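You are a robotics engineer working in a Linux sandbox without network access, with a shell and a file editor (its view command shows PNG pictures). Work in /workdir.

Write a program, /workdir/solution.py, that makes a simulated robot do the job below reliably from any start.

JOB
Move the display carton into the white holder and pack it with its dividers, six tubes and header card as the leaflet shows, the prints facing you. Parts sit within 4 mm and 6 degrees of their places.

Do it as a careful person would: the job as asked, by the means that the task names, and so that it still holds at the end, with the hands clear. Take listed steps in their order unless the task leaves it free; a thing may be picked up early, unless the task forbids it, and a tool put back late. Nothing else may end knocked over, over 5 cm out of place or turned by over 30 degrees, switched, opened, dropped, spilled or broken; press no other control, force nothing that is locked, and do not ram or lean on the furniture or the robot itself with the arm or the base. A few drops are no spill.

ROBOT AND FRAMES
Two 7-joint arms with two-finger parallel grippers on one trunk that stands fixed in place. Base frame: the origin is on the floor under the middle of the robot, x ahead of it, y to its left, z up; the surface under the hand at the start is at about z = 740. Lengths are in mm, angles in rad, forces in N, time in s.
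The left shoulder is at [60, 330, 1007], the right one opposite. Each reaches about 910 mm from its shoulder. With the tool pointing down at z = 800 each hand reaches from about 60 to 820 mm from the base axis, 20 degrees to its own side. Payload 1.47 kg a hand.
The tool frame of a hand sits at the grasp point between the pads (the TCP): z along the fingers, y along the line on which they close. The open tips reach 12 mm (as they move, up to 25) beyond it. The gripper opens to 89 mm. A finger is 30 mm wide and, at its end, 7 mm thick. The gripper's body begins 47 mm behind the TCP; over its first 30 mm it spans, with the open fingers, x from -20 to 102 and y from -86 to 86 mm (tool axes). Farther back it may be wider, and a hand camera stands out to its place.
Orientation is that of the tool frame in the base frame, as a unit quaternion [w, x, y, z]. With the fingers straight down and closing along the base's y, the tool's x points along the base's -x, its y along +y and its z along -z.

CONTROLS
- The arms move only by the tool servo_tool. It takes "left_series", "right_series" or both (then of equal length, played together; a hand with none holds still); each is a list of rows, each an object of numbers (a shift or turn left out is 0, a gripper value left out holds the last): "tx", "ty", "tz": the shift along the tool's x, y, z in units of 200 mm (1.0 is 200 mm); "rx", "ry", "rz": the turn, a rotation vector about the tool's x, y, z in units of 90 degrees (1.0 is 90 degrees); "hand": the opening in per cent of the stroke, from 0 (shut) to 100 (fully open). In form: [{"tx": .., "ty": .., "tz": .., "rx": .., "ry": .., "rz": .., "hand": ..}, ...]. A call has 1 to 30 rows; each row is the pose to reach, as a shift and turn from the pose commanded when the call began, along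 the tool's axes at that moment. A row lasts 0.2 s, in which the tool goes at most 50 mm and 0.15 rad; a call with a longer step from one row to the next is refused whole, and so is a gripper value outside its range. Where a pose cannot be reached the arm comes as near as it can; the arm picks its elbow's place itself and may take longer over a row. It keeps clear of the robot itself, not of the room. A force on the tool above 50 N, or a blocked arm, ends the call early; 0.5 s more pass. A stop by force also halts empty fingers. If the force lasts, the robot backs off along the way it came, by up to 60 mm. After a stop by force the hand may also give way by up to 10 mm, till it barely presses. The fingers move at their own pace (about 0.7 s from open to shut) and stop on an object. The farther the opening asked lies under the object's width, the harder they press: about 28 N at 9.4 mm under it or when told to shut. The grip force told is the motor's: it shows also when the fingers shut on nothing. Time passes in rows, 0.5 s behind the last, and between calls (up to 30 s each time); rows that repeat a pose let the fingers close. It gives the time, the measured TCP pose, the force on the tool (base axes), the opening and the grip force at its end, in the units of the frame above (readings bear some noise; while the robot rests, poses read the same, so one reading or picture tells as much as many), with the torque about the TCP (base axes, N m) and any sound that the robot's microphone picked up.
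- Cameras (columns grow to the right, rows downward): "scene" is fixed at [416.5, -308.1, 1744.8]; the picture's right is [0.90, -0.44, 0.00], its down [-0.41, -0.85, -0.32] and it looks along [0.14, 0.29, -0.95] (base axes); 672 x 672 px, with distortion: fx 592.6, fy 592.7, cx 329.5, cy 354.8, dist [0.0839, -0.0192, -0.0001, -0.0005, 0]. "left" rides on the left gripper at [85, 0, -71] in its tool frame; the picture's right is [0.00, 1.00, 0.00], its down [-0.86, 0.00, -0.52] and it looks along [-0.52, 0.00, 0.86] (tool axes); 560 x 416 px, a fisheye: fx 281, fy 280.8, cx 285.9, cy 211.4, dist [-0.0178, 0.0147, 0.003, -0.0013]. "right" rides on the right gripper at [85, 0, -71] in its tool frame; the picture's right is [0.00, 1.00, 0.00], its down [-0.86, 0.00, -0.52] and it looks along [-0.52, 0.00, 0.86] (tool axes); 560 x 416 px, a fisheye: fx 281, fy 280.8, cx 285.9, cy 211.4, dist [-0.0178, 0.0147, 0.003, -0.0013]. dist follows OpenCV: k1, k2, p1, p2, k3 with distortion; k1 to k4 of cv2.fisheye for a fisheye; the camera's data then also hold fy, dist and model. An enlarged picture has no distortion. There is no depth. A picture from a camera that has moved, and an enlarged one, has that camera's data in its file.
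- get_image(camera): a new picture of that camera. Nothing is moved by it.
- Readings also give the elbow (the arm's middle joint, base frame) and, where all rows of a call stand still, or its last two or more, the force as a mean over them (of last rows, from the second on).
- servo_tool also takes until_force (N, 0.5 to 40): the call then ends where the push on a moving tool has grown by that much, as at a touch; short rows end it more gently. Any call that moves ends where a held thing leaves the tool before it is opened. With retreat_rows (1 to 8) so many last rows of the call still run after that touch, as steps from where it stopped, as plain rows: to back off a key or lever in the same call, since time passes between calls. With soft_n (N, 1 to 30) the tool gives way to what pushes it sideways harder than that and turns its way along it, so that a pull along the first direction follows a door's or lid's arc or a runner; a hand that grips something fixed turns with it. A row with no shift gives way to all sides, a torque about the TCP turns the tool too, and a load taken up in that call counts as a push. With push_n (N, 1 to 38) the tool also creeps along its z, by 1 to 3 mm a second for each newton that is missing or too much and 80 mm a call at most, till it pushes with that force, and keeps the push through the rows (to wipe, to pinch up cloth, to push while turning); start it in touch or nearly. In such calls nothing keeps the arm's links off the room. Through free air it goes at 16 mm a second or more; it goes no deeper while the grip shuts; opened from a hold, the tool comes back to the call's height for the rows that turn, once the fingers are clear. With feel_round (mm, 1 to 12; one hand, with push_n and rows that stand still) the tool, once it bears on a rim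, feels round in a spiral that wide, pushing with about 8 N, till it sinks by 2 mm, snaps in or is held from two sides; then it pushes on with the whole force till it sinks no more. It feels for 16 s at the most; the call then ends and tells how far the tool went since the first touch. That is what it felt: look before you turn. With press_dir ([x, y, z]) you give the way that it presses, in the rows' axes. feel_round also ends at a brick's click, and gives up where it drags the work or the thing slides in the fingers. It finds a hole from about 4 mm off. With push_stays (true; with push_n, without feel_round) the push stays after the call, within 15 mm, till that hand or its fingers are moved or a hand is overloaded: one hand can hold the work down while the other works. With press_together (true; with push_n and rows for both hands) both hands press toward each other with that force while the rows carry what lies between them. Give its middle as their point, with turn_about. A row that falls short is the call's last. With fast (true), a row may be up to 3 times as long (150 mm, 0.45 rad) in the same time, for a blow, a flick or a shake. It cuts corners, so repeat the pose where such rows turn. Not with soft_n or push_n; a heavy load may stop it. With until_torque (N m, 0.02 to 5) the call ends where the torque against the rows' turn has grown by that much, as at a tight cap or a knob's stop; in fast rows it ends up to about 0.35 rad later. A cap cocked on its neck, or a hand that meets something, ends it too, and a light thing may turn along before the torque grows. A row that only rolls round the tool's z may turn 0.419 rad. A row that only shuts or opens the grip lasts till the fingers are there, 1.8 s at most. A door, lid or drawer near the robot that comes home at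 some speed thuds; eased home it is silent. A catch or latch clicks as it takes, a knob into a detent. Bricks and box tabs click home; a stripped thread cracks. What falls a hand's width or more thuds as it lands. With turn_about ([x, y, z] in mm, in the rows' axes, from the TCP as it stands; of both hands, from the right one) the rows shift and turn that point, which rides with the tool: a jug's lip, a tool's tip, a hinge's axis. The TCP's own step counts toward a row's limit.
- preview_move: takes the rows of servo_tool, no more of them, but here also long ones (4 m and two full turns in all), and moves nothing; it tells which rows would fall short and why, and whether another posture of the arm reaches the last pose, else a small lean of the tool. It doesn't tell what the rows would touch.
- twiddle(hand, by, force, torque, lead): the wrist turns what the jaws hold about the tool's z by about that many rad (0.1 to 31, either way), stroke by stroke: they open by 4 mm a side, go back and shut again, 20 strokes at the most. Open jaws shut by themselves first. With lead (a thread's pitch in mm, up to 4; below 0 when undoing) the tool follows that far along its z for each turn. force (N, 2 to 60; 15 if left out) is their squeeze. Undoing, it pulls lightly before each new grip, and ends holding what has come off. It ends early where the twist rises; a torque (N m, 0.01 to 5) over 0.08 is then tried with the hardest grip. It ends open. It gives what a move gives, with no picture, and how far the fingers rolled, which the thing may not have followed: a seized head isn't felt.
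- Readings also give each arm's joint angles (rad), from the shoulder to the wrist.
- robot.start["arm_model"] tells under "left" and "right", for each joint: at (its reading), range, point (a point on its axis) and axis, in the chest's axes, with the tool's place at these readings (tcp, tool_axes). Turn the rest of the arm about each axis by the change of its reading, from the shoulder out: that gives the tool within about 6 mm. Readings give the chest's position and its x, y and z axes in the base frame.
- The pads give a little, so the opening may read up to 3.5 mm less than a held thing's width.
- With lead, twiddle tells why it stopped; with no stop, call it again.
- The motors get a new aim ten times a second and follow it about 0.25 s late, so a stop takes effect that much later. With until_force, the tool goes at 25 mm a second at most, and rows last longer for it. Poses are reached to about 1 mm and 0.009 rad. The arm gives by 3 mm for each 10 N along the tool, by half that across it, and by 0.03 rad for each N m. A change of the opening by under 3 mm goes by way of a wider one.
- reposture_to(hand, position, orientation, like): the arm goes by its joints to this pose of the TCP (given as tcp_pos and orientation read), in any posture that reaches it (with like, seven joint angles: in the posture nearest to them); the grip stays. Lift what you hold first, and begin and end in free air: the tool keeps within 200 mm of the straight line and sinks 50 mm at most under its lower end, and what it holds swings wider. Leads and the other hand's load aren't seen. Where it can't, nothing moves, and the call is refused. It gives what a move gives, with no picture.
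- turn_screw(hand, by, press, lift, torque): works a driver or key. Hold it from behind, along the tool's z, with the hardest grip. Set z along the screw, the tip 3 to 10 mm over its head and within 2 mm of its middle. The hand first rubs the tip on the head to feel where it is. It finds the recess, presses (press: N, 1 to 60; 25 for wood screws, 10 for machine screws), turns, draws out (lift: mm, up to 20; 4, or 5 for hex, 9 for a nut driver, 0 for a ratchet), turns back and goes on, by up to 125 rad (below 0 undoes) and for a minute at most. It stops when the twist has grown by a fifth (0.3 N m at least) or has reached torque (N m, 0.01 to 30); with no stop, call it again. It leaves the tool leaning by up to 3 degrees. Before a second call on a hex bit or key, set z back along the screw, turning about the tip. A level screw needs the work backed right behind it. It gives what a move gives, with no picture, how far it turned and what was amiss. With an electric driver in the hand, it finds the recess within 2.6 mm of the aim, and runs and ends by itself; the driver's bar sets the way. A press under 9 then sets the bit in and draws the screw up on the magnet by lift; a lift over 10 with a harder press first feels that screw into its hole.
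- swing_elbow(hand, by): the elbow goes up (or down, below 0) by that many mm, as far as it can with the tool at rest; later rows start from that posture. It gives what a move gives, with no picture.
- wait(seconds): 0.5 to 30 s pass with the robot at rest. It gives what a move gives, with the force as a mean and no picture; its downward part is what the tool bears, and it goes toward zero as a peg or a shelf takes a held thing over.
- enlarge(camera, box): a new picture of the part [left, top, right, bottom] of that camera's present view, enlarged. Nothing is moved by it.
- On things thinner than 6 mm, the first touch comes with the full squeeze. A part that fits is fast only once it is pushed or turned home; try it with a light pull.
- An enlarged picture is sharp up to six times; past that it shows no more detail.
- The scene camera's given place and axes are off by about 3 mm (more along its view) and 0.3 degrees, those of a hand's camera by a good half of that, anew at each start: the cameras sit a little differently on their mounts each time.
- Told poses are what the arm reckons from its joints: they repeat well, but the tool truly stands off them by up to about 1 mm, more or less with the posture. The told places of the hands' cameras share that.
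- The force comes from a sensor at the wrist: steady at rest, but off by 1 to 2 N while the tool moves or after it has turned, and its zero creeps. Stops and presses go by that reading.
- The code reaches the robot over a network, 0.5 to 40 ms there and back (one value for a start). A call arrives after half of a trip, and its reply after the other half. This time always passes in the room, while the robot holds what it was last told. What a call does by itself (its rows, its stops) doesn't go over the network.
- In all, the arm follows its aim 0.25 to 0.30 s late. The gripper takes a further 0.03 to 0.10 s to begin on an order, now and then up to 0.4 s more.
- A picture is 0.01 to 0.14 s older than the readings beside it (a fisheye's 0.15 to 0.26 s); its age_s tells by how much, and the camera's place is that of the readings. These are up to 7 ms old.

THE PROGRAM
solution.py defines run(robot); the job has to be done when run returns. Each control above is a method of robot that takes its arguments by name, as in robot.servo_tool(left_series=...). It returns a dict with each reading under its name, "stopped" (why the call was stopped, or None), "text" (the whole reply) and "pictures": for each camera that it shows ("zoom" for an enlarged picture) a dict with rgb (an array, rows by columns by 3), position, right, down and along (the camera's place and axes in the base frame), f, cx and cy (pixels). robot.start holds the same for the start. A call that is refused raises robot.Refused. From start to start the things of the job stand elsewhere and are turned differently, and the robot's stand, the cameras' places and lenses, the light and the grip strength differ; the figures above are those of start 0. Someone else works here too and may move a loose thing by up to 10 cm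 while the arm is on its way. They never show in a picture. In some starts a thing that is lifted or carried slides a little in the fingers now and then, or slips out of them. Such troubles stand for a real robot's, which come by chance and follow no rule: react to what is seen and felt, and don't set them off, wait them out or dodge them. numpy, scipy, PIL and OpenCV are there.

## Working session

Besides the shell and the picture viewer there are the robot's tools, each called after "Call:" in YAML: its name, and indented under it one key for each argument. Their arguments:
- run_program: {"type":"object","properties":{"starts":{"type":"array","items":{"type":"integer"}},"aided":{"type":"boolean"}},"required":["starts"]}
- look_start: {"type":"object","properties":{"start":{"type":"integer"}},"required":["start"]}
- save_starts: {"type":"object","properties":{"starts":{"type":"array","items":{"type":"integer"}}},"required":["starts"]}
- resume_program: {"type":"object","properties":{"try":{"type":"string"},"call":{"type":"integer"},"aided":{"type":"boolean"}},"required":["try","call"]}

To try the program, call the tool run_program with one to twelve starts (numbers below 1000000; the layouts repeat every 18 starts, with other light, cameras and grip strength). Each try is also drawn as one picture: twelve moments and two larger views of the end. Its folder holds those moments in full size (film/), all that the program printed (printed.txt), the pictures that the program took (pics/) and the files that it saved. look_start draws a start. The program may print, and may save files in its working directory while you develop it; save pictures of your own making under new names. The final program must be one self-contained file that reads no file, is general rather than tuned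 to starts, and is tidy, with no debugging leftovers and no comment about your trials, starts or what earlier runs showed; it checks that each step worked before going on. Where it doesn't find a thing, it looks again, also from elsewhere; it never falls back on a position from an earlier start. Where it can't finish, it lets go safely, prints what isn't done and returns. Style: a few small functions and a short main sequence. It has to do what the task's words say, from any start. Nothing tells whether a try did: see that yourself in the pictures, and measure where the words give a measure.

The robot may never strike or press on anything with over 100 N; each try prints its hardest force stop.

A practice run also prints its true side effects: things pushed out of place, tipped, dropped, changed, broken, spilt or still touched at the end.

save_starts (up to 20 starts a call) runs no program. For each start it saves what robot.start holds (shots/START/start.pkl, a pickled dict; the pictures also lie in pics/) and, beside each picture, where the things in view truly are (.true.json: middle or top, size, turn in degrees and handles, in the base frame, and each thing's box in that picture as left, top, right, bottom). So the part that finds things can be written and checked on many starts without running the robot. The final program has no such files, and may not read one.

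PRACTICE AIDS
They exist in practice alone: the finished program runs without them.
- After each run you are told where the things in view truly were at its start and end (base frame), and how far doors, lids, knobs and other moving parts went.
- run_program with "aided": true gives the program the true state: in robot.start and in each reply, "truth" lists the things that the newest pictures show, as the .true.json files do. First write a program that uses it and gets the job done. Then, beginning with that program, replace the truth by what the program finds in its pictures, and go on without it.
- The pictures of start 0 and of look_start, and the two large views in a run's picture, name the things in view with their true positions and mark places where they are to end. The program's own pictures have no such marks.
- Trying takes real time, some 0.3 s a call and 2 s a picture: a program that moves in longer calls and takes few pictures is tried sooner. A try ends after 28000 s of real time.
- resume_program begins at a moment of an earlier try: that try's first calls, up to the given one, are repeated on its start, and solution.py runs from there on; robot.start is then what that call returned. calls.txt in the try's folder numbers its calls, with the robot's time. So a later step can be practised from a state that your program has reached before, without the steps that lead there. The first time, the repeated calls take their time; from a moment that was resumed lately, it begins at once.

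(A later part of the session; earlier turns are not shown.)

View /workdir/pics/s.png

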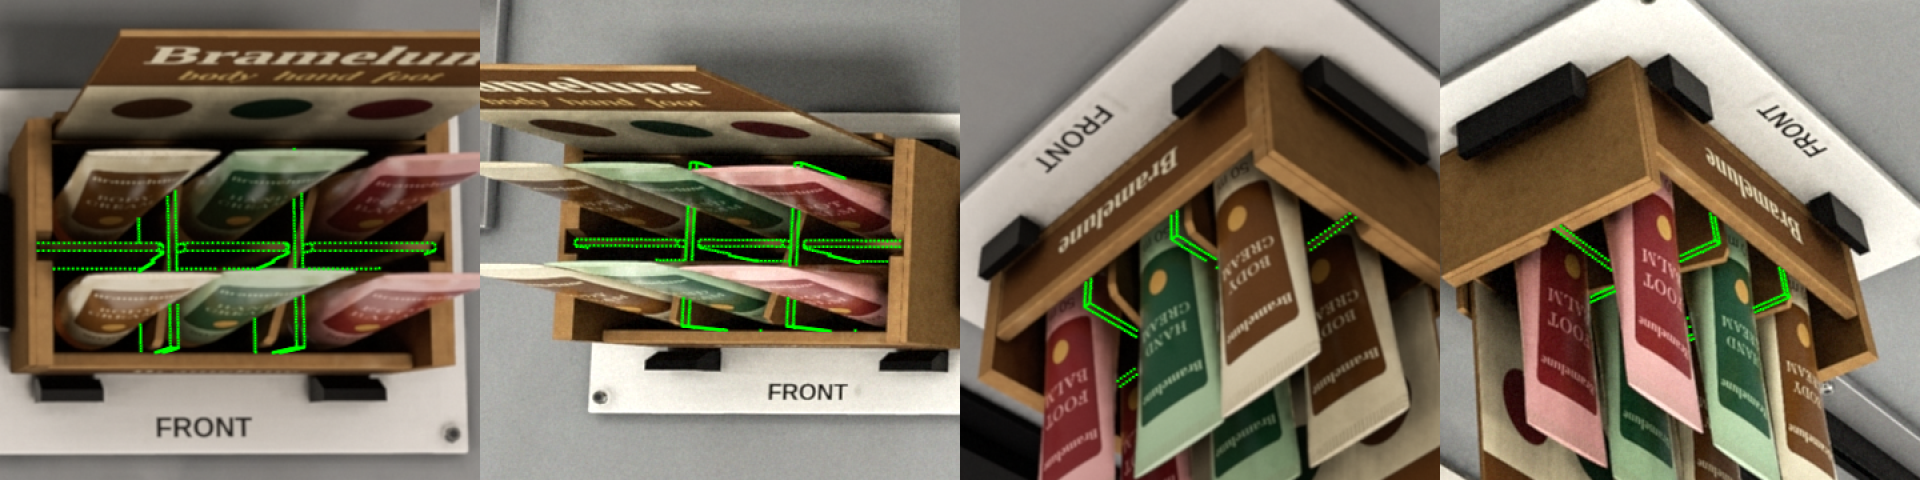

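```bash
cd /workdir; wc -l src/*.py; cat dev/cfg.json; cat src/p1_geom.py
```

```text
  288 src/p1_geom.py
  308 src/p2_vision.py
  231 src/p3_arm.py
  179 src/p4_plan.py
  642 src/p5_job.py
 1648 total
{"drop":{"tube":0.3,"header":1.0},"where":[0.3,1.6],"attempts":8,"times":1}
"""Packs the counter display: carton into the holder, then dividers, tubes and header card.

Every thing is a union of coloured convex solids. The two hand cameras find the things by
colour and measure them by their edges; the same solids serve to plan clear grips and ways.
Lengths are in mm, angles in degrees, joint angles in rad.
"""
from collections import Counter, namedtuple
from contextlib import suppress
from functools import cached_property, lru_cache
from itertools import accumulate, product

import cv2
import numpy as np
from numpy.linalg import inv, norm
from scipy.spatial import ConvexHull
from scipy.spatial.transform import Rotation

BENCH_TOP = 740.0
LENS = np.array([85.0, 0, -71])
ANY, GREY, WHITE, BLACK, BROWN, CREAM, PINK, RED, MINT, GREEN, PLAIN, PAPER = range(12)
RANDOM = np.random.default_rng(0)


# ---------------------------------------------------------------- geometry

def pose(shift=(0, 0, 0), rx=0, ry=0, rz=0):
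    matrix = np.eye(4)
    matrix[:3, :3] = Rotation.from_euler("xyz", [rx, ry, rz], degrees=True).as_matrix()
    matrix[:3, 3] = shift
    return matrix


def frame(position, axes):
    matrix = pose(position)
    matrix[:3, :3] = np.transpose(axes)
    return matrix


def lifted(place, height):
    result = place.copy()
    result[2, 3] += height
    return result


def backed(tool, length):
    return tool @ pose((0, 0, -length))


def nudged(poses, steps, pivot):
    """The poses shifted and turned about their own point `pivot` by steps of six numbers."""
    turns = Rotation.from_rotvec(np.radians(steps[..., 3:])).as_matrix() @ poses[..., :3, :3]
    result = np.array(np.broadcast_to(poses, turns.shape[:-2] + (4, 4)))
    result[..., :3, 3] += steps[..., :3] + (poses[..., :3, :3] - turns) @ pivot
    result[..., :3, :3] = turns
    return result


def carried(poses, points):
    return points @ np.swapaxes(poses[..., :3, :3], -1, -2) + poses[..., None, :3, 3]


def turn_between(start, end):
    """The rotation vector (rad, base axes) that turns one pose into another."""
    return cv2.Rodrigues(end[:3, :3] @ start[:3, :3].T)[0].ravel()


def distance(a, b, pivot=(0, 0, 0)):
    """How far (mm) and by how much of a turn two poses differ."""
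    return norm((a - b)[:3] @ np.r_[pivot, 1]), np.degrees(norm(turn_between(a, b)))


def unit(vectors):
    return vectors / (norm(vectors, axis=-1, keepdims=True) + 1e-12)


def prism(outline, axis, low, high):
    return np.vstack([np.insert(np.array(outline, float), axis, end, 1) for end in (low, high)])


def circle(radius, corners=24):
    angles = np.arange(corners) * 2 * np.pi / corners
    return radius * np.c_[np.cos(angles), np.sin(angles)]


def box(xs, ys, zs):
    return np.array(list(product(xs, ys, zs)), float)


def both(points, axis=1):
    return [points, points * np.where(np.arange(3) == axis, -1, 1)]


class Shape:
    """Convex solids, given in groups of (colour, [corner points, ...])."""

    def __init__(self, *groups):
        self.colours = [colour for colour, solids in groups for _ in solids]
        self.hulls = [ConvexHull(points) for _, solids in groups for points in solids]
        self.corners = [hull.points[hull.vertices] for hull in self.hulls]
        self.planes = [np.unique(hull.equations.round(6), axis=0) for hull in self.hulls]
        points = np.vstack(self.corners)
        self.middle = (points.min(0) + points.max(0)) / 2
        self.radius = norm(points - self.middle, axis=1).max()

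    @cached_property
    def wrapped(self):
        return Shape((self.colours[0], [np.vstack(self.corners)]))

    @cached_property
    def surface(self):
        """Evenly strewn points of the outer surface, with their normals and colours."""
        if len(self.colours) > 1 and len(set(self.colours)) == 1:
            return self.wrapped.surface
        triangles = np.vstack([hull.points[hull.simplices] for hull in self.hulls])
        normals = np.vstack([hull.equations[:, :3] for hull in self.hulls])
        colours = np.repeat(self.colours, [len(hull.simplices) for hull in self.hulls])
        areas = norm(np.cross(*np.diff(triangles, axis=1).swapaxes(0, 1)), axis=1)
        share, u, v = np.outer(1.220744085 ** -np.arange(1, 4), np.arange(8000) + 0.5) % 1
        pick = np.searchsorted(np.cumsum(areas), share * areas.sum())
        weights = np.c_[1 - np.sqrt(u), np.sqrt(u) * (1 - v), np.sqrt(u) * v]
        points = np.einsum("nk,nkc->nc", weights, triangles[pick])
        outside = np.c_[points + 0.05 * normals[pick], np.ones(len(pick))]
        free = np.all([(outside @ planes.T).max(1) > 0 for planes in self.planes], 0)
        return points[free], normals[pick[free]], colours[pick[free]]

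    @cached_property
    def edges(self):
        """Points along all edges, with the edges' directions."""
        points, directions = [], []
        for hull in (h for h, colour in zip(self.hulls, self.colours) if colour != ANY):
            for face, k in np.ndindex(hull.neighbors.shape):
                other = hull.neighbors[face, k]
                if other > face and not np.allclose(*hull.equations[[face, other]], atol=1e-4):
                    a, b = hull.points[np.delete(hull.simplices[face], k)]
                    count = int(norm(b - a) / min(2.5, self.radius / 40)) + 1
                    points.append(a + np.outer((np.arange(count) + 0.5) / count, b - a))
                    directions.append(np.tile(unit(b - a), (count, 1)))
        return np.vstack(points), np.vstack(directions)


class Body:
    def __init__(self, shape, place, name="robot"):
        self.shape, self.pose, self.name = shape, place, name
        self.pivot = shape.middle if shape else np.zeros(3)

    @property
    def middle(self):
        return carried(self.pose, self.pivot)[0]


class Solids:
    """The convex solids of some bodies, in the base frame."""

    def __init__(self, bodies):
        self.bodies = bodies
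        self.firsts = np.cumsum([0] + [len(body.shape.colours) for body in bodies[:-1]])
        self.colours = np.array([c for body in bodies for c in body.shape.colours] + [GREY])
        self.corners = [carried(b.pose, points) for b in bodies for points in b.shape.corners]
        self.planes = [planes @ back for b in bodies for back in [inv(b.pose)]
                       for planes in b.shape.planes]

    def cast(self, origin, rays):
        """Range, normal and number of the solid that each ray meets first (-1: none)."""
        depth, normal = np.full(len(rays), 1e5), np.zeros((len(rays), 3))
        solid = np.full(len(rays), -1)
        for number, (corners, planes) in enumerate(zip(self.corners, self.planes)):
            sight = unit(corners - origin)
            axis = unit(sight.mean(0))
            cone = (sight @ axis).min()
            near = np.nonzero(rays @ axis >= (cone if cone > 0 else -1))[0]
            slope = rays[near] @ planes[:, :3].T + 1e-12
            ranges = -(planes[:, :3] @ origin + planes[:, 3]) / slope
            entries = np.where(slope < 0, ranges, -np.inf)
            entry, leave = entries.max(1), np.where(slope > 0, ranges, np.inf).min(1)
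            hit = (entry > 0) & (entry < np.minimum(leave, depth[near]))
            depth[near[hit]], solid[near[hit]] = entry[hit], number
            normal[near[hit]] = planes[entries[hit].argmax(1), :3]
        return depth, normal, solid

    @cached_property
    def packed(self):
        starts = [np.cumsum([0] + [len(a) for a in arrays[:-1]])
                  for arrays in (self.corners, self.planes)]
        return np.vstack(self.corners), np.vstack(self.planes), *starts

    def gaps(self, other):
        """A lower bound of the distance from each of these bodies to the other's."""
        def beyond(a, b):
            heights = a.packed[0] @ b.packed[1][:, :3].T
            lowest = np.minimum.reduceat(heights, a.packed[2], 0) + b.packed[1][:, 3]
            return np.maximum.reduceat(lowest, b.packed[3], 1)
        gaps = np.maximum(beyond(self, other), beyond(other, self).T)
        return np.minimum.reduceat(gaps.min(1), self.firsts)


# ---------------------------------------------------------------- the things
# Own frames: origin at the middle of the underside, x through the printed face, y along it.

def tube_shape(body, label, cap):
    def ring(z, thick, wide, pointed, angles, coat=0.0):
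        return [(xs * (thick * np.cos(a) ** pointed + coat), ys * wide * np.sin(a), z)
                for a, xs, ys in product(angles, (1, -1), (1, -1))]
    profile = [(16.6, 15.3, 15.2, 1), (39.2, 12, 18.2, 1.33), (72, 7.1, 21.9, 1.5),
               (101.6, 2.7, 22.1, 1.5), (118, 1.2, 22.9, 1.5)]
    skin = [ring(*level, np.radians([0, 14, 28, 42, 55, 72, 89])) for level in profile]
    prints = [ring(*level, np.linspace(0, angle, 5), 0.3)
              for level, angle in zip(profile[1:], (0.855, 0.79, 0.88))]
    return Shape((cap, [prism(circle(15), 2, 0, 16.6)]),
                 *[(colour, [np.array(low + high) for low, high in zip(rings, rings[1:])])
                   for colour, rings in ((body, skin), (label, prints))])


def card(outline):
    return prism(outline, 0, -1.5, 1.5)


def holder_shape():
    def block(face):
        return [(face, 6), (face + 10, 6), (face + 10, 22.4), (face + 5, 22.4), (face, 14.9)]
    blocks = [b for half in both(prism(block(48.7), 1, 45, 71)) for b in both(half, 0)]
    return Shape((WHITE, [box((-80, 76), (-112, 112), (5.9, 6))]),
                 (BLACK, blocks + both(prism(block(82.3), 0, -28, 28))))


def rack_shape():
    bars = [box((x + 1.8 * side, x + 6.7 * side), (-79.6, 79.6), (6, top))
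            for x, top in ((-52, 19.2), (0, 19.2), (52, 31.4)) for side in (1, -1)]
    return Shape((GREY, [box((-77.5, 77.5), (-99.6, 99.6), (5.9, 6))]), (BLACK, bars))


def carton_shape():
    ends = [prism([(x, 0), (x, 56), (-2 + 6 * side, 56), (-2 + 2 * side, 49), (-2 + 2 * side, 0)],
                  1, 72, 78) for x, side in ((-47.3, -1), (47.3, 1))]
    ends.append(box((-47.3, 47.3), (78, 81), (0, 56)))
    walls = [box((-47.3, 47.3), (-81, 81), (0, 3)), box((-47.3, -41.5), (-72, 72), (0, 40)),
             box((44.3, 47.3), (-72, 72), (0, 66)),
             prism([(37.5, 0), (37.5, 56), (38.5, 56), (41.4, 51), (41.4, 0)], 1, -72, 72)]
    return Shape((BROWN, walls + [half for end in ends for half in both(end)]))


def header_shape():
    dots = [(colour, [prism(circle(14.1) + (y, 91.5), 0, -1.2, -1)])
            for colour, y in ((BROWN, 42.1), (GREEN, 0), (RED, -42.1))]
    return Shape((BROWN, [box((-0.8, 1), (-70, 70), (0, 170))]),
                 (CREAM, [box((-1, -0.8), (-70, 70), (0, 119))]), *dots)


SHAPES = {
    "leaflet": Shape((PAPER, [prism([(-97, 0), (-94, 0), (72, 265), (69, 265)], 1, -210, 210)])),
    "parcel": Shape((BROWN, [box((-85, 85), (-160, 160), (0, 70))])),
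    "holder": holder_shape(),
    "tray": Shape((BLACK, [box((-79, 79), (-114, 114), (0, 6)),
                           box((-65.5, 65.5), (-98, 98), (6, 20))])),
    "rack": rack_shape(),
    "carton": carton_shape(),
    "long divider": Shape((BROWN, [
        card([(-75, 0), (75, 0), (77, 4), (77, 23.5), (-77, 23.5), (-77, 4)]),
        card([(-22.5, 23.5), (22.5, 23.5), (22.5, 42), (19.5, 48), (-19.5, 48), (-22.5, 42)]),
        *both(card([(26.5, 23.5), (77, 23.5), (77, 48), (29.5, 48), (26.5, 42)]))])),
    "short divider": Shape((BROWN, [
        card([(-38.5, 24.5), (38.5, 24.5), (38.5, 48), (-38.5, 48)]),
        *both(card([(1.9, 0), (36.5, 0), (38.5, 4), (38.5, 24.5), (1.9, 24.5)]))])),
    "header card": header_shape(),
    "cream tube": tube_shape(CREAM, BROWN, BROWN),
    "green tube": tube_shape(MINT, GREEN, PLAIN),
    "pink tube": tube_shape(PINK, RED, PLAIN),
}
BENCH = Body(Shape((GREY, [box((200, 1200), (-900, 900), (-30, 0))])),
             pose((0, 0, BENCH_TOP)), "bench")


def fingertip(gap):
    """How far the fingertips reach beyond the TCP."""
    return np.sqrt(55 ** 2 - (gap / 2 - 10) ** 2) - 31.5


@lru_cache(None)
def gripper_shape(gap):
    y, z = gap / 2, fingertip(gap)
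    finger = [box((-14, 14), (y, y + 2), (z - 36.5, z - 0.5)),
              box((-15, 15), (y + 2, y + 7.6), (z - 38, z)),
              box((-12, 12), (y + 6, y + 11.9), (z - 44, z - 14.7))]
    links = prism([(y + 3, z - 44), (y + 14, z - 36), (y + 24, z - 42), (52 + 0.45 * gap, z - 66),
                   (52 + 0.4 * gap, z - 84), (15, -50)], 0, -12, 12)
    palm = np.vstack([box((-26, 26), (-53, 53), [-47]), box((-39, 39), (-53, 53), [-190])])
    return Shape((BLACK, [half for part in finger for half in both(part)]),
                 (ANY, [*both(links), palm, box((-58, -26), (-18, 18), (-122, -85)),
                        box((26, 110), (-14, 14), (-112, -75))]))
```

```bash
cd /workdir; cat src/p2_vision.py
```

```text
# ---------------------------------------------------------------- seeing

# Mean and spread of log brightness, log red/green and log blue/green, against the bench's.
TONES = [
    (GREY, (-0.05, 0, 0), (0.14, 0.018, 0.02)),
    (WHITE, (0.36, 0.015, -0.025), (0.1, 0.02, 0.025)),
    (BLACK, (-1.6, 0.01, 0), (0.4, 0.05, 0.05)),
    (BROWN, (-0.55, 0.31, -0.44), (0.4, 0.09, 0.12)),
    (BROWN, (-1.9, 0.4, -0.33), (0.25, 0.11, 0.14)),
    (CREAM, (0.17, 0.07, -0.16), (0.2, 0.035, 0.045)),
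    (PINK, (0.05, 0.26, -0.02), (0.22, 0.08, 0.035)),
    (RED, (-0.63, 0.7, 0.01), (0.3, 0.2, 0.07)),
    (MINT, (0.04, -0.13, -0.17), (0.22, 0.045, 0.045)),
    (GREEN, (-0.76, -0.4, -0.27), (0.3, 0.17, 0.08)),
]
TO_TONE = np.float32([[1 / 3, 1 / 3, 1 / 3], [1, -1, 0], [0, -1, 1]])


def tones(rgb):
    return cv2.transform(np.log(cv2.GaussianBlur(rgb.astype(np.float32), (0, 0), 0.7) + 12), TO_TONE)


def saturated(tone):
    """A tone as it shows in a picture whose values end at 255."""
    return TO_TONE @ np.minimum(inv(TO_TONE) @ tone, np.log(255 + 12))


def slopes_of(image, blur):
    smooth = cv2.GaussianBlur(np.float32(image), (0, 0), blur)
    return np.array([cv2.Sobel(smooth, -1, *order) for order in ((1, 0), (0, 1))])


def eighth(heading):
    """The nearest of eight headings that share half a turn."""
    return np.rint(heading * 8 / np.pi).astype(int) % 8


def gaps_by_heading(edges, heading):
    """For each of eight headings: how far (px) each pixel lies from an edge of about that heading."""
    return np.array([cv2.distanceTransform(np.uint8(~edges | (abs(np.sin(heading - aim)) > 0.3)),
                                           cv2.DIST_L2, 3) for aim in np.arange(8) * np.pi / 8])


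class View(Body):
    """A hand camera's picture. Its pose is the tool's; `mount` is the camera's error on the hand."""

    def __init__(self, picture, tool, mount, grey, robot_bodies):
        super().__init__(None, tool, "view")
        axes = [picture[axis] for axis in ("right", "down", "along")]
        self.on_tool = frame(LENS, axes @ tool[:3, :3])
        self.mount, self.robot_bodies = mount, robot_bodies
        self.rgb = picture["rgb"]
        self.last = np.array(self.rgb.shape[1::-1]) - 1
        self.focal = np.array([picture["f"], picture.get("fy", picture["f"])])
        self.centre = np.array([picture["cx"], picture["cy"]])
        self.bend = picture["dist"] if picture.get("model") == "fisheye" else None
        self.grey = self.bench_tone() if grey is None else grey

    @property
    def camera(self):
        return self.pose @ self.mount.pose @ self.on_tool

    @property
    def eye(self):
        return self.camera[:3, 3]

    def sight(self, body):
        return unit(body.middle - self.eye)

    def radius_at(self, angle):
        if self.bend is None:
            return np.tan(np.minimum(angle, 1.5))
        return angle * np.polyval([*self.bend[::-1], 1], angle * angle)

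    def project(self, points):
        seen = carried(inv(self.camera), points)
        off = np.hypot(seen[..., :1], seen[..., 1:2]) + 1e-9
        radius = self.radius_at(np.arctan2(off, seen[..., 2:]))
        return self.centre + self.focal * seen[..., :2] * (radius / off)

    def inside(self, pixels):
        ok = ((pixels > 2) & (pixels < self.last - 2)).all(-1)
        return ok if self.bend is None else ok & (norm(pixels - self.centre, axis=-1) < 285)

    def nearest(self, pixels):
        return np.moveaxis(np.clip(pixels + 0.5, 0, self.last).astype(int), -1, 0)

    def bench_tone(self):
        """The commonest grey of the bench's top."""
        pixels = self.project(box(range(300, 860, 10), range(-600, 600, 10), [BENCH_TOP]))
        column, row = self.nearest(pixels[self.inside(pixels)])
        greys = tones(self.rgb)[row, column]
        greys = greys[(greys[:, 0] > 4) & (norm(greys[:, 1:], axis=1) < 0.3)]
        tone = np.median(greys, 0)
        for _ in range(5):
            tone = greys[norm((greys - tone) / (0.25, 0.06, 0.06), axis=1) < 1].mean(0)
        return tone

    @cached_property
    def membership(self):
        """For each colour, how likely each pixel is to show it."""
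        tone = tones(self.rgb)
        odds = np.zeros((PAPER + 1, *tone.shape[:2]), np.float32)
        for colour, mean, spread in TONES:
            off = (tone - np.float32(saturated(self.grey + mean))) / np.float32(spread)
            odds[colour] += (1 + (off ** 2).sum(2) / 8) ** -5.5 / np.prod(spread)
        shares = odds / (odds.sum(0) + 0.5)
        shares[PAPER] = shares[WHITE] + shares[BROWN:].sum(0)
        shares[PLAIN] = shares[GREY] + shares[WHITE] + shares[BLACK]
        return shares

    def render(self, solids):
        """For each pixel: range, normal and number of the solid that it should show,
        and how well it does."""
        height, width = self.rgb.shape[:2]
        grid = np.dstack(np.meshgrid(np.arange(width), np.arange(height)))
        flat = (grid[::2, ::2].reshape(-1, 2) + 0.5 - self.centre) / self.focal
        angles = np.linspace(0, 1.45, 400)
        angle = np.interp(norm(flat, axis=1), self.radius_at(angles), angles)
        rays = np.c_[unit(flat) * np.sin(angle)[:, None], np.cos(angle)] @ self.camera[:3, :3].T
        index = (grid[..., 1] // 2) * ((width + 1) // 2) + grid[..., 0] // 2
        depth, normal, solid = (array[index] for array in solids.cast(self.eye, rays))
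        expected = np.take_along_axis(self.membership, solids.colours[solid][None], 0)[0]
        return depth * self.inside(grid), normal, solid, expected

    def stray_colours(self, others):
        """How much better each colour explains each pixel than the others do, and their range."""
        depth, _, _, expected = self.render(Solids(others + self.robot_bodies))
        gain = self.membership - expected
        gain[ANY], gain[PLAIN] = 0, np.minimum(gain[PLAIN], 0)
        return gain, depth

    def stray_edges(self, others, focus):
        """For each heading: how near each pixel is to an edge that the others do not explain,
        and their range."""
        solids, scale = Solids(others + self.robot_bodies), self.focal[0] / norm(focus - self.eye)
        depth, normal, solid, _ = self.render(solids)
        look = np.dstack([normal, solids.colours[solid], depth * scale / 25]).astype(np.float32)
        known = cv2.morphologyEx(look, cv2.MORPH_GRADIENT, np.ones((2, 2))).max(2) > 0.5
        dx, dy = slopes_of(known, 1)
        doubled = [cv2.GaussianBlur(part, (0, 0), 2.5) for part in (-2 * dx * dy, dy * dy - dx * dx)]
        off_known = gaps_by_heading(known, np.arctan2(*doubled) / 2) / scale
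        light = self.rgb.max(2) * np.exp(7.3 - self.grey[0])
        fine, coarse = slopes_of(light, 1.1), slopes_of(light, 3.5)
        heading = np.arctan2(fine[0], -fine[1])
        stray = ((cv2.Canny(*np.int16(fine), 130, 260, None, True) > 0)
                 & (norm(fine, axis=0) > 1.2 * norm(coarse, axis=0) + 90)
                 & (np.take_along_axis(off_known, eighth(heading)[None], 0)[0] > 4)
                 & (off_known.min(0) > 1))
        nearness = 1 / (1 + gaps_by_heading(stray, heading) / (2.5 * scale))
        return (nearness - nearness.mean(0) - 0.08) * (off_known > 1.5), depth

    def match_edges(self, body, others, reach):
        """The body's visible edge points, and where the picture has an edge within reach of each.
        From afar only the edges between two colours count."""
        points, directions = body.shape.edges
        placed, directions = carried(body.pose, points), directions @ body.pose[:3, :3].T
        sight = placed - self.eye
        distance, aside = norm(sight, axis=1), 0.03 * unit(np.cross(sight, directions))
        solids = Solids([body] + others + [b for b in self.robot_bodies if b is not body])
        depth, normal, solid = zip(*[solids.cast(self.eye, unit(sight + s * aside))
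                                     for s in (1, -1)])
        colour = solids.colours[np.array(solid)]
        creased = (abs(depth[0] - depth[1]) > 3) | ((normal[0] * normal[1]).sum(1) < 0.6)
        distinct = (colour[0] != colour[1]) | (creased & (reach <= 5))
        distinct &= (colour[0] != BLACK) | (colour[1] != BLACK)
        distinct &= (colour[0] != ANY) & (colour[1] != ANY)
        pixels = self.project(placed)
        along = unit(self.project(placed + directions) - pixels)
        keep = (distinct & (np.maximum(*depth) > distance - 0.5) & self.inside(pixels)
                & (np.minimum(*depth) > distance - 8))
        points, pixels, along = points[keep], pixels[keep], along[keep]
        across, scale = along[:, ::-1] * (-1, 1), self.focal[0] / np.median(distance)
        shift, strength = self.steepest(pixels, along, across, colour[:, keep], max(2, reach * scale))
        return Match(self, body, points, pixels + shift[:, None] * across, across, strength, scale)

    def colour_change(self, lines, colours):
        """How well each place on the lines shows the change from the second colour to the first."""
        column, row = self.nearest(lines)
        lead = (self.membership[colours[0][:, None], row, column]
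                - self.membership[colours[1][:, None], row, column])
        change = np.clip(0.15 + lead[:, 8:] - lead[:, :-8], 0.03, 1)
        return np.where((colours[0] == colours[1])[:, None], 1, change)

    def steepest(self, pixels, along, across, colours, reach):
        if not len(pixels):
            return np.zeros(0), np.zeros(0)
        smooth = cv2.GaussianBlur(self.rgb.astype(np.float32), (0, 0), 0.8)
        offsets = np.arange(-np.ceil(reach) - 2, np.ceil(reach) + 2.1, 0.5)
        lines = pixels[:, None] + offsets[:, None] * across[:, None]
        profile = sum(cv2.remap(smooth, np.float32(lines + k * along[:, None]), None,
                                cv2.INTER_LINEAR, borderMode=cv2.BORDER_REPLICATE)
                      for k in (-1.5, 0, 1.5)) / 3
        slope = norm(profile[:, 4:-2] - profile[:, 2:-4], axis=2)
        before, here, after, offsets = slope[:, :-2], slope[:, 1:-1], slope[:, 2:], offsets[4:-4]
        change = self.colour_change(lines, colours)
        merit = ((here >= before) & (here > after)) * np.sqrt(here) * change
        merit *= np.exp(-(offsets / reach) ** 2)
        best = np.arange(len(pixels)), merit.argmax(1)
        shift = 0.25 * (before - after)[best] / np.minimum((before - 2 * here + after)[best], -1e-6)
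        strength = np.clip((here[best] - 3) / 10, 0, 1) * (merit[best] > 0) * np.sqrt(change[best])
        return offsets[best[1]] + np.clip(shift, -0.5, 0.5), strength


class Match(namedtuple("Match", "view body points targets across strength scale")):
    def misses(self):
        """How far (px) the body's edge points lie from the edges that were found for them."""
        pixels = self.view.project(carried(self.body.pose, self.points))
        return ((pixels - self.targets) * self.across).sum(1)


def fit_edges(bodies, views, others, free, reach=2.5):
    """Shifts and turns all in `free` ({body: spread}) till the bodies' edges
    meet those in the views. Returns the share of the first body's edge points that then do."""
    starts, steps = [item.pose for item in free], np.zeros(6 * len(free))

    def misses(steps):
        for (item, spread), start, step in zip(free.items(), starts, steps.reshape(-1, 6)):
            item.pose = nudged(start, step * spread, item.pivot)
        return np.hstack([match.misses() for match in matches])

    for window in np.geomspace(reach, 0.8, 4 if reach < 8 else 6):
        matches = [view.match_edges(body, [b for b in others + bodies if b is not body], window)
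                   for view in views for body in bodies]
        strength = np.hstack([match.strength for match in matches])
        tolerance = np.hstack([np.full(len(m.points), max(0.4, window * m.scale / 4))
                               for m in matches])
        miss, change = misses(steps), np.zeros(len(steps))
        slopes = np.transpose([(misses(steps + 0.01 * e) - miss) / 0.01 for e in np.eye(len(steps))])
        for _ in range(8):
            weight = 0.3 * strength / (1 + ((miss + slopes @ change) / tolerance) ** 2)
            weighted = slopes.T * weight
            change = -np.linalg.solve(weighted @ slopes + np.eye(len(steps)), weighted @ miss + steps)
        steps = steps + change
        miss = misses(steps)
    first = np.hstack([np.full(len(m.points), m.body is bodies[0]) for m in matches])
    return np.sum((abs(miss) < 2 * tolerance) & (strength > 0) & first) / (first.sum() + 10)


def agreement(bodies, views):
    """For each body: how well its pixels show its colours (0 to 1), and how much of it is seen."""
    total = np.zeros((2, len(bodies)))
    for view in views:
        solids = Solids(bodies + view.robot_bodies)
        depth, _, solid, expected = view.render(solids)
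        seen = (depth > 0) & (solid >= 0)
        owner = np.searchsorted(solids.firsts, solid[seen], "right") - 1
        area = (depth[seen] / view.focal[0]) ** 2
        total += [np.bincount(owner, w, len(solids.bodies))[:len(bodies)]
                  for w in (area * expected[seen], area)]
    return {body: (good / (area + 20), area) for body, good, area in zip(bodies, *total)}


def colour_scores(shape, poses, evidence, count):
    """For each pose: the colour evidence summed over the shape's image."""
    points, normals, colours = (array[:count] for array in shape.surface)
    placed, score = carried(poses, points), 0
    facing = normals @ np.swapaxes(poses[:, :3, :3], 1, 2)
    for view, (gain, depth) in evidence.items():
        sight = view.eye - placed
        distance = np.sqrt(np.einsum("nmc,nmc->nm", sight, sight))
        column, row = view.nearest(view.project(placed))
        weight = np.einsum("nmc,nmc->nm", sight, facing).clip(0) / distance / count
        weight *= np.minimum(distance.mean() / distance, 1.25) ** 2 * (distance < depth[row, column] + 4)
        score = score + (weight * gain[colours, row, column]).sum(1)
    return score


def edge_scores(shape, poses, evidence, count):
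    """For each pose: how well the shape's outline lies on stray edges in most of the views."""
    pick = np.linspace(0, len(shape.wrapped.edges[0]) - 1, count).astype(int)
    points, directions = (array[pick] for array in shape.wrapped.edges)
    placed, ahead, scores = carried(poses, points), carried(poses, points + directions), []
    for view, (nearness, depth) in evidence.items():
        pixels = view.project(placed)
        along, (column, row) = view.project(ahead) - pixels, view.nearest(pixels)
        visible = norm(placed - view.eye, axis=2) < depth[row, column] + 2
        scores.append(nearness[eighth(np.arctan2(along[..., 1], along[..., 0])), row, column] * visible)
    return len(scores) * np.median(scores, 0).mean(1) if scores else 0


def search(body, starts, spread, views, others, by_edges):
    """Moves the body to the pose, bred from `starts`, that suits the views best.
    Gives how much that pose explains that the others do not."""
    def scores(count):
        return (colour_scores(body.shape, poses, colours, count)
                + edge_scores(body.shape, poses, edges, count // 2))

    poses = np.array(starts)
    focus = carried(poses, body.pivot[None]).mean(0)
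    colours = {view: view.stray_colours(others) for view in views}
    edges = {view: view.stray_edges(others, focus) for view in views
             if by_edges and view.bend is None and view.inside(view.project(focus))}
    rounds = [(60, 200, 1), (100, 80, 0.7), (200, 40, 0.5), (300, 16, 0.3), (600, 8, 0.18),
              (1200, 4, 0.1), (1600, 2, 0.06)]
    for count, keep, share in rounds:
        best = poses[np.argsort(-scores(count))]
        cells = np.round(np.c_[carried(best, body.pivot[None])[:, 0] / (spread[0] * share),
                               best[:, :3, 2]])
        best = best[np.sort(np.unique(cells, axis=0, return_index=True)[1])[:keep]]
        parents = best[np.arange(150000 // count) % len(best)]
        steps = RANDOM.normal(size=(len(parents), 6)) * spread * share
        poses = np.vstack([best, nudged(parents, steps * (RANDOM.random(steps.shape) < 0.7),
                                        body.pivot)])
    score, body.pose = max(zip(scores(2500), poses), key=by_cost)
    return score
```

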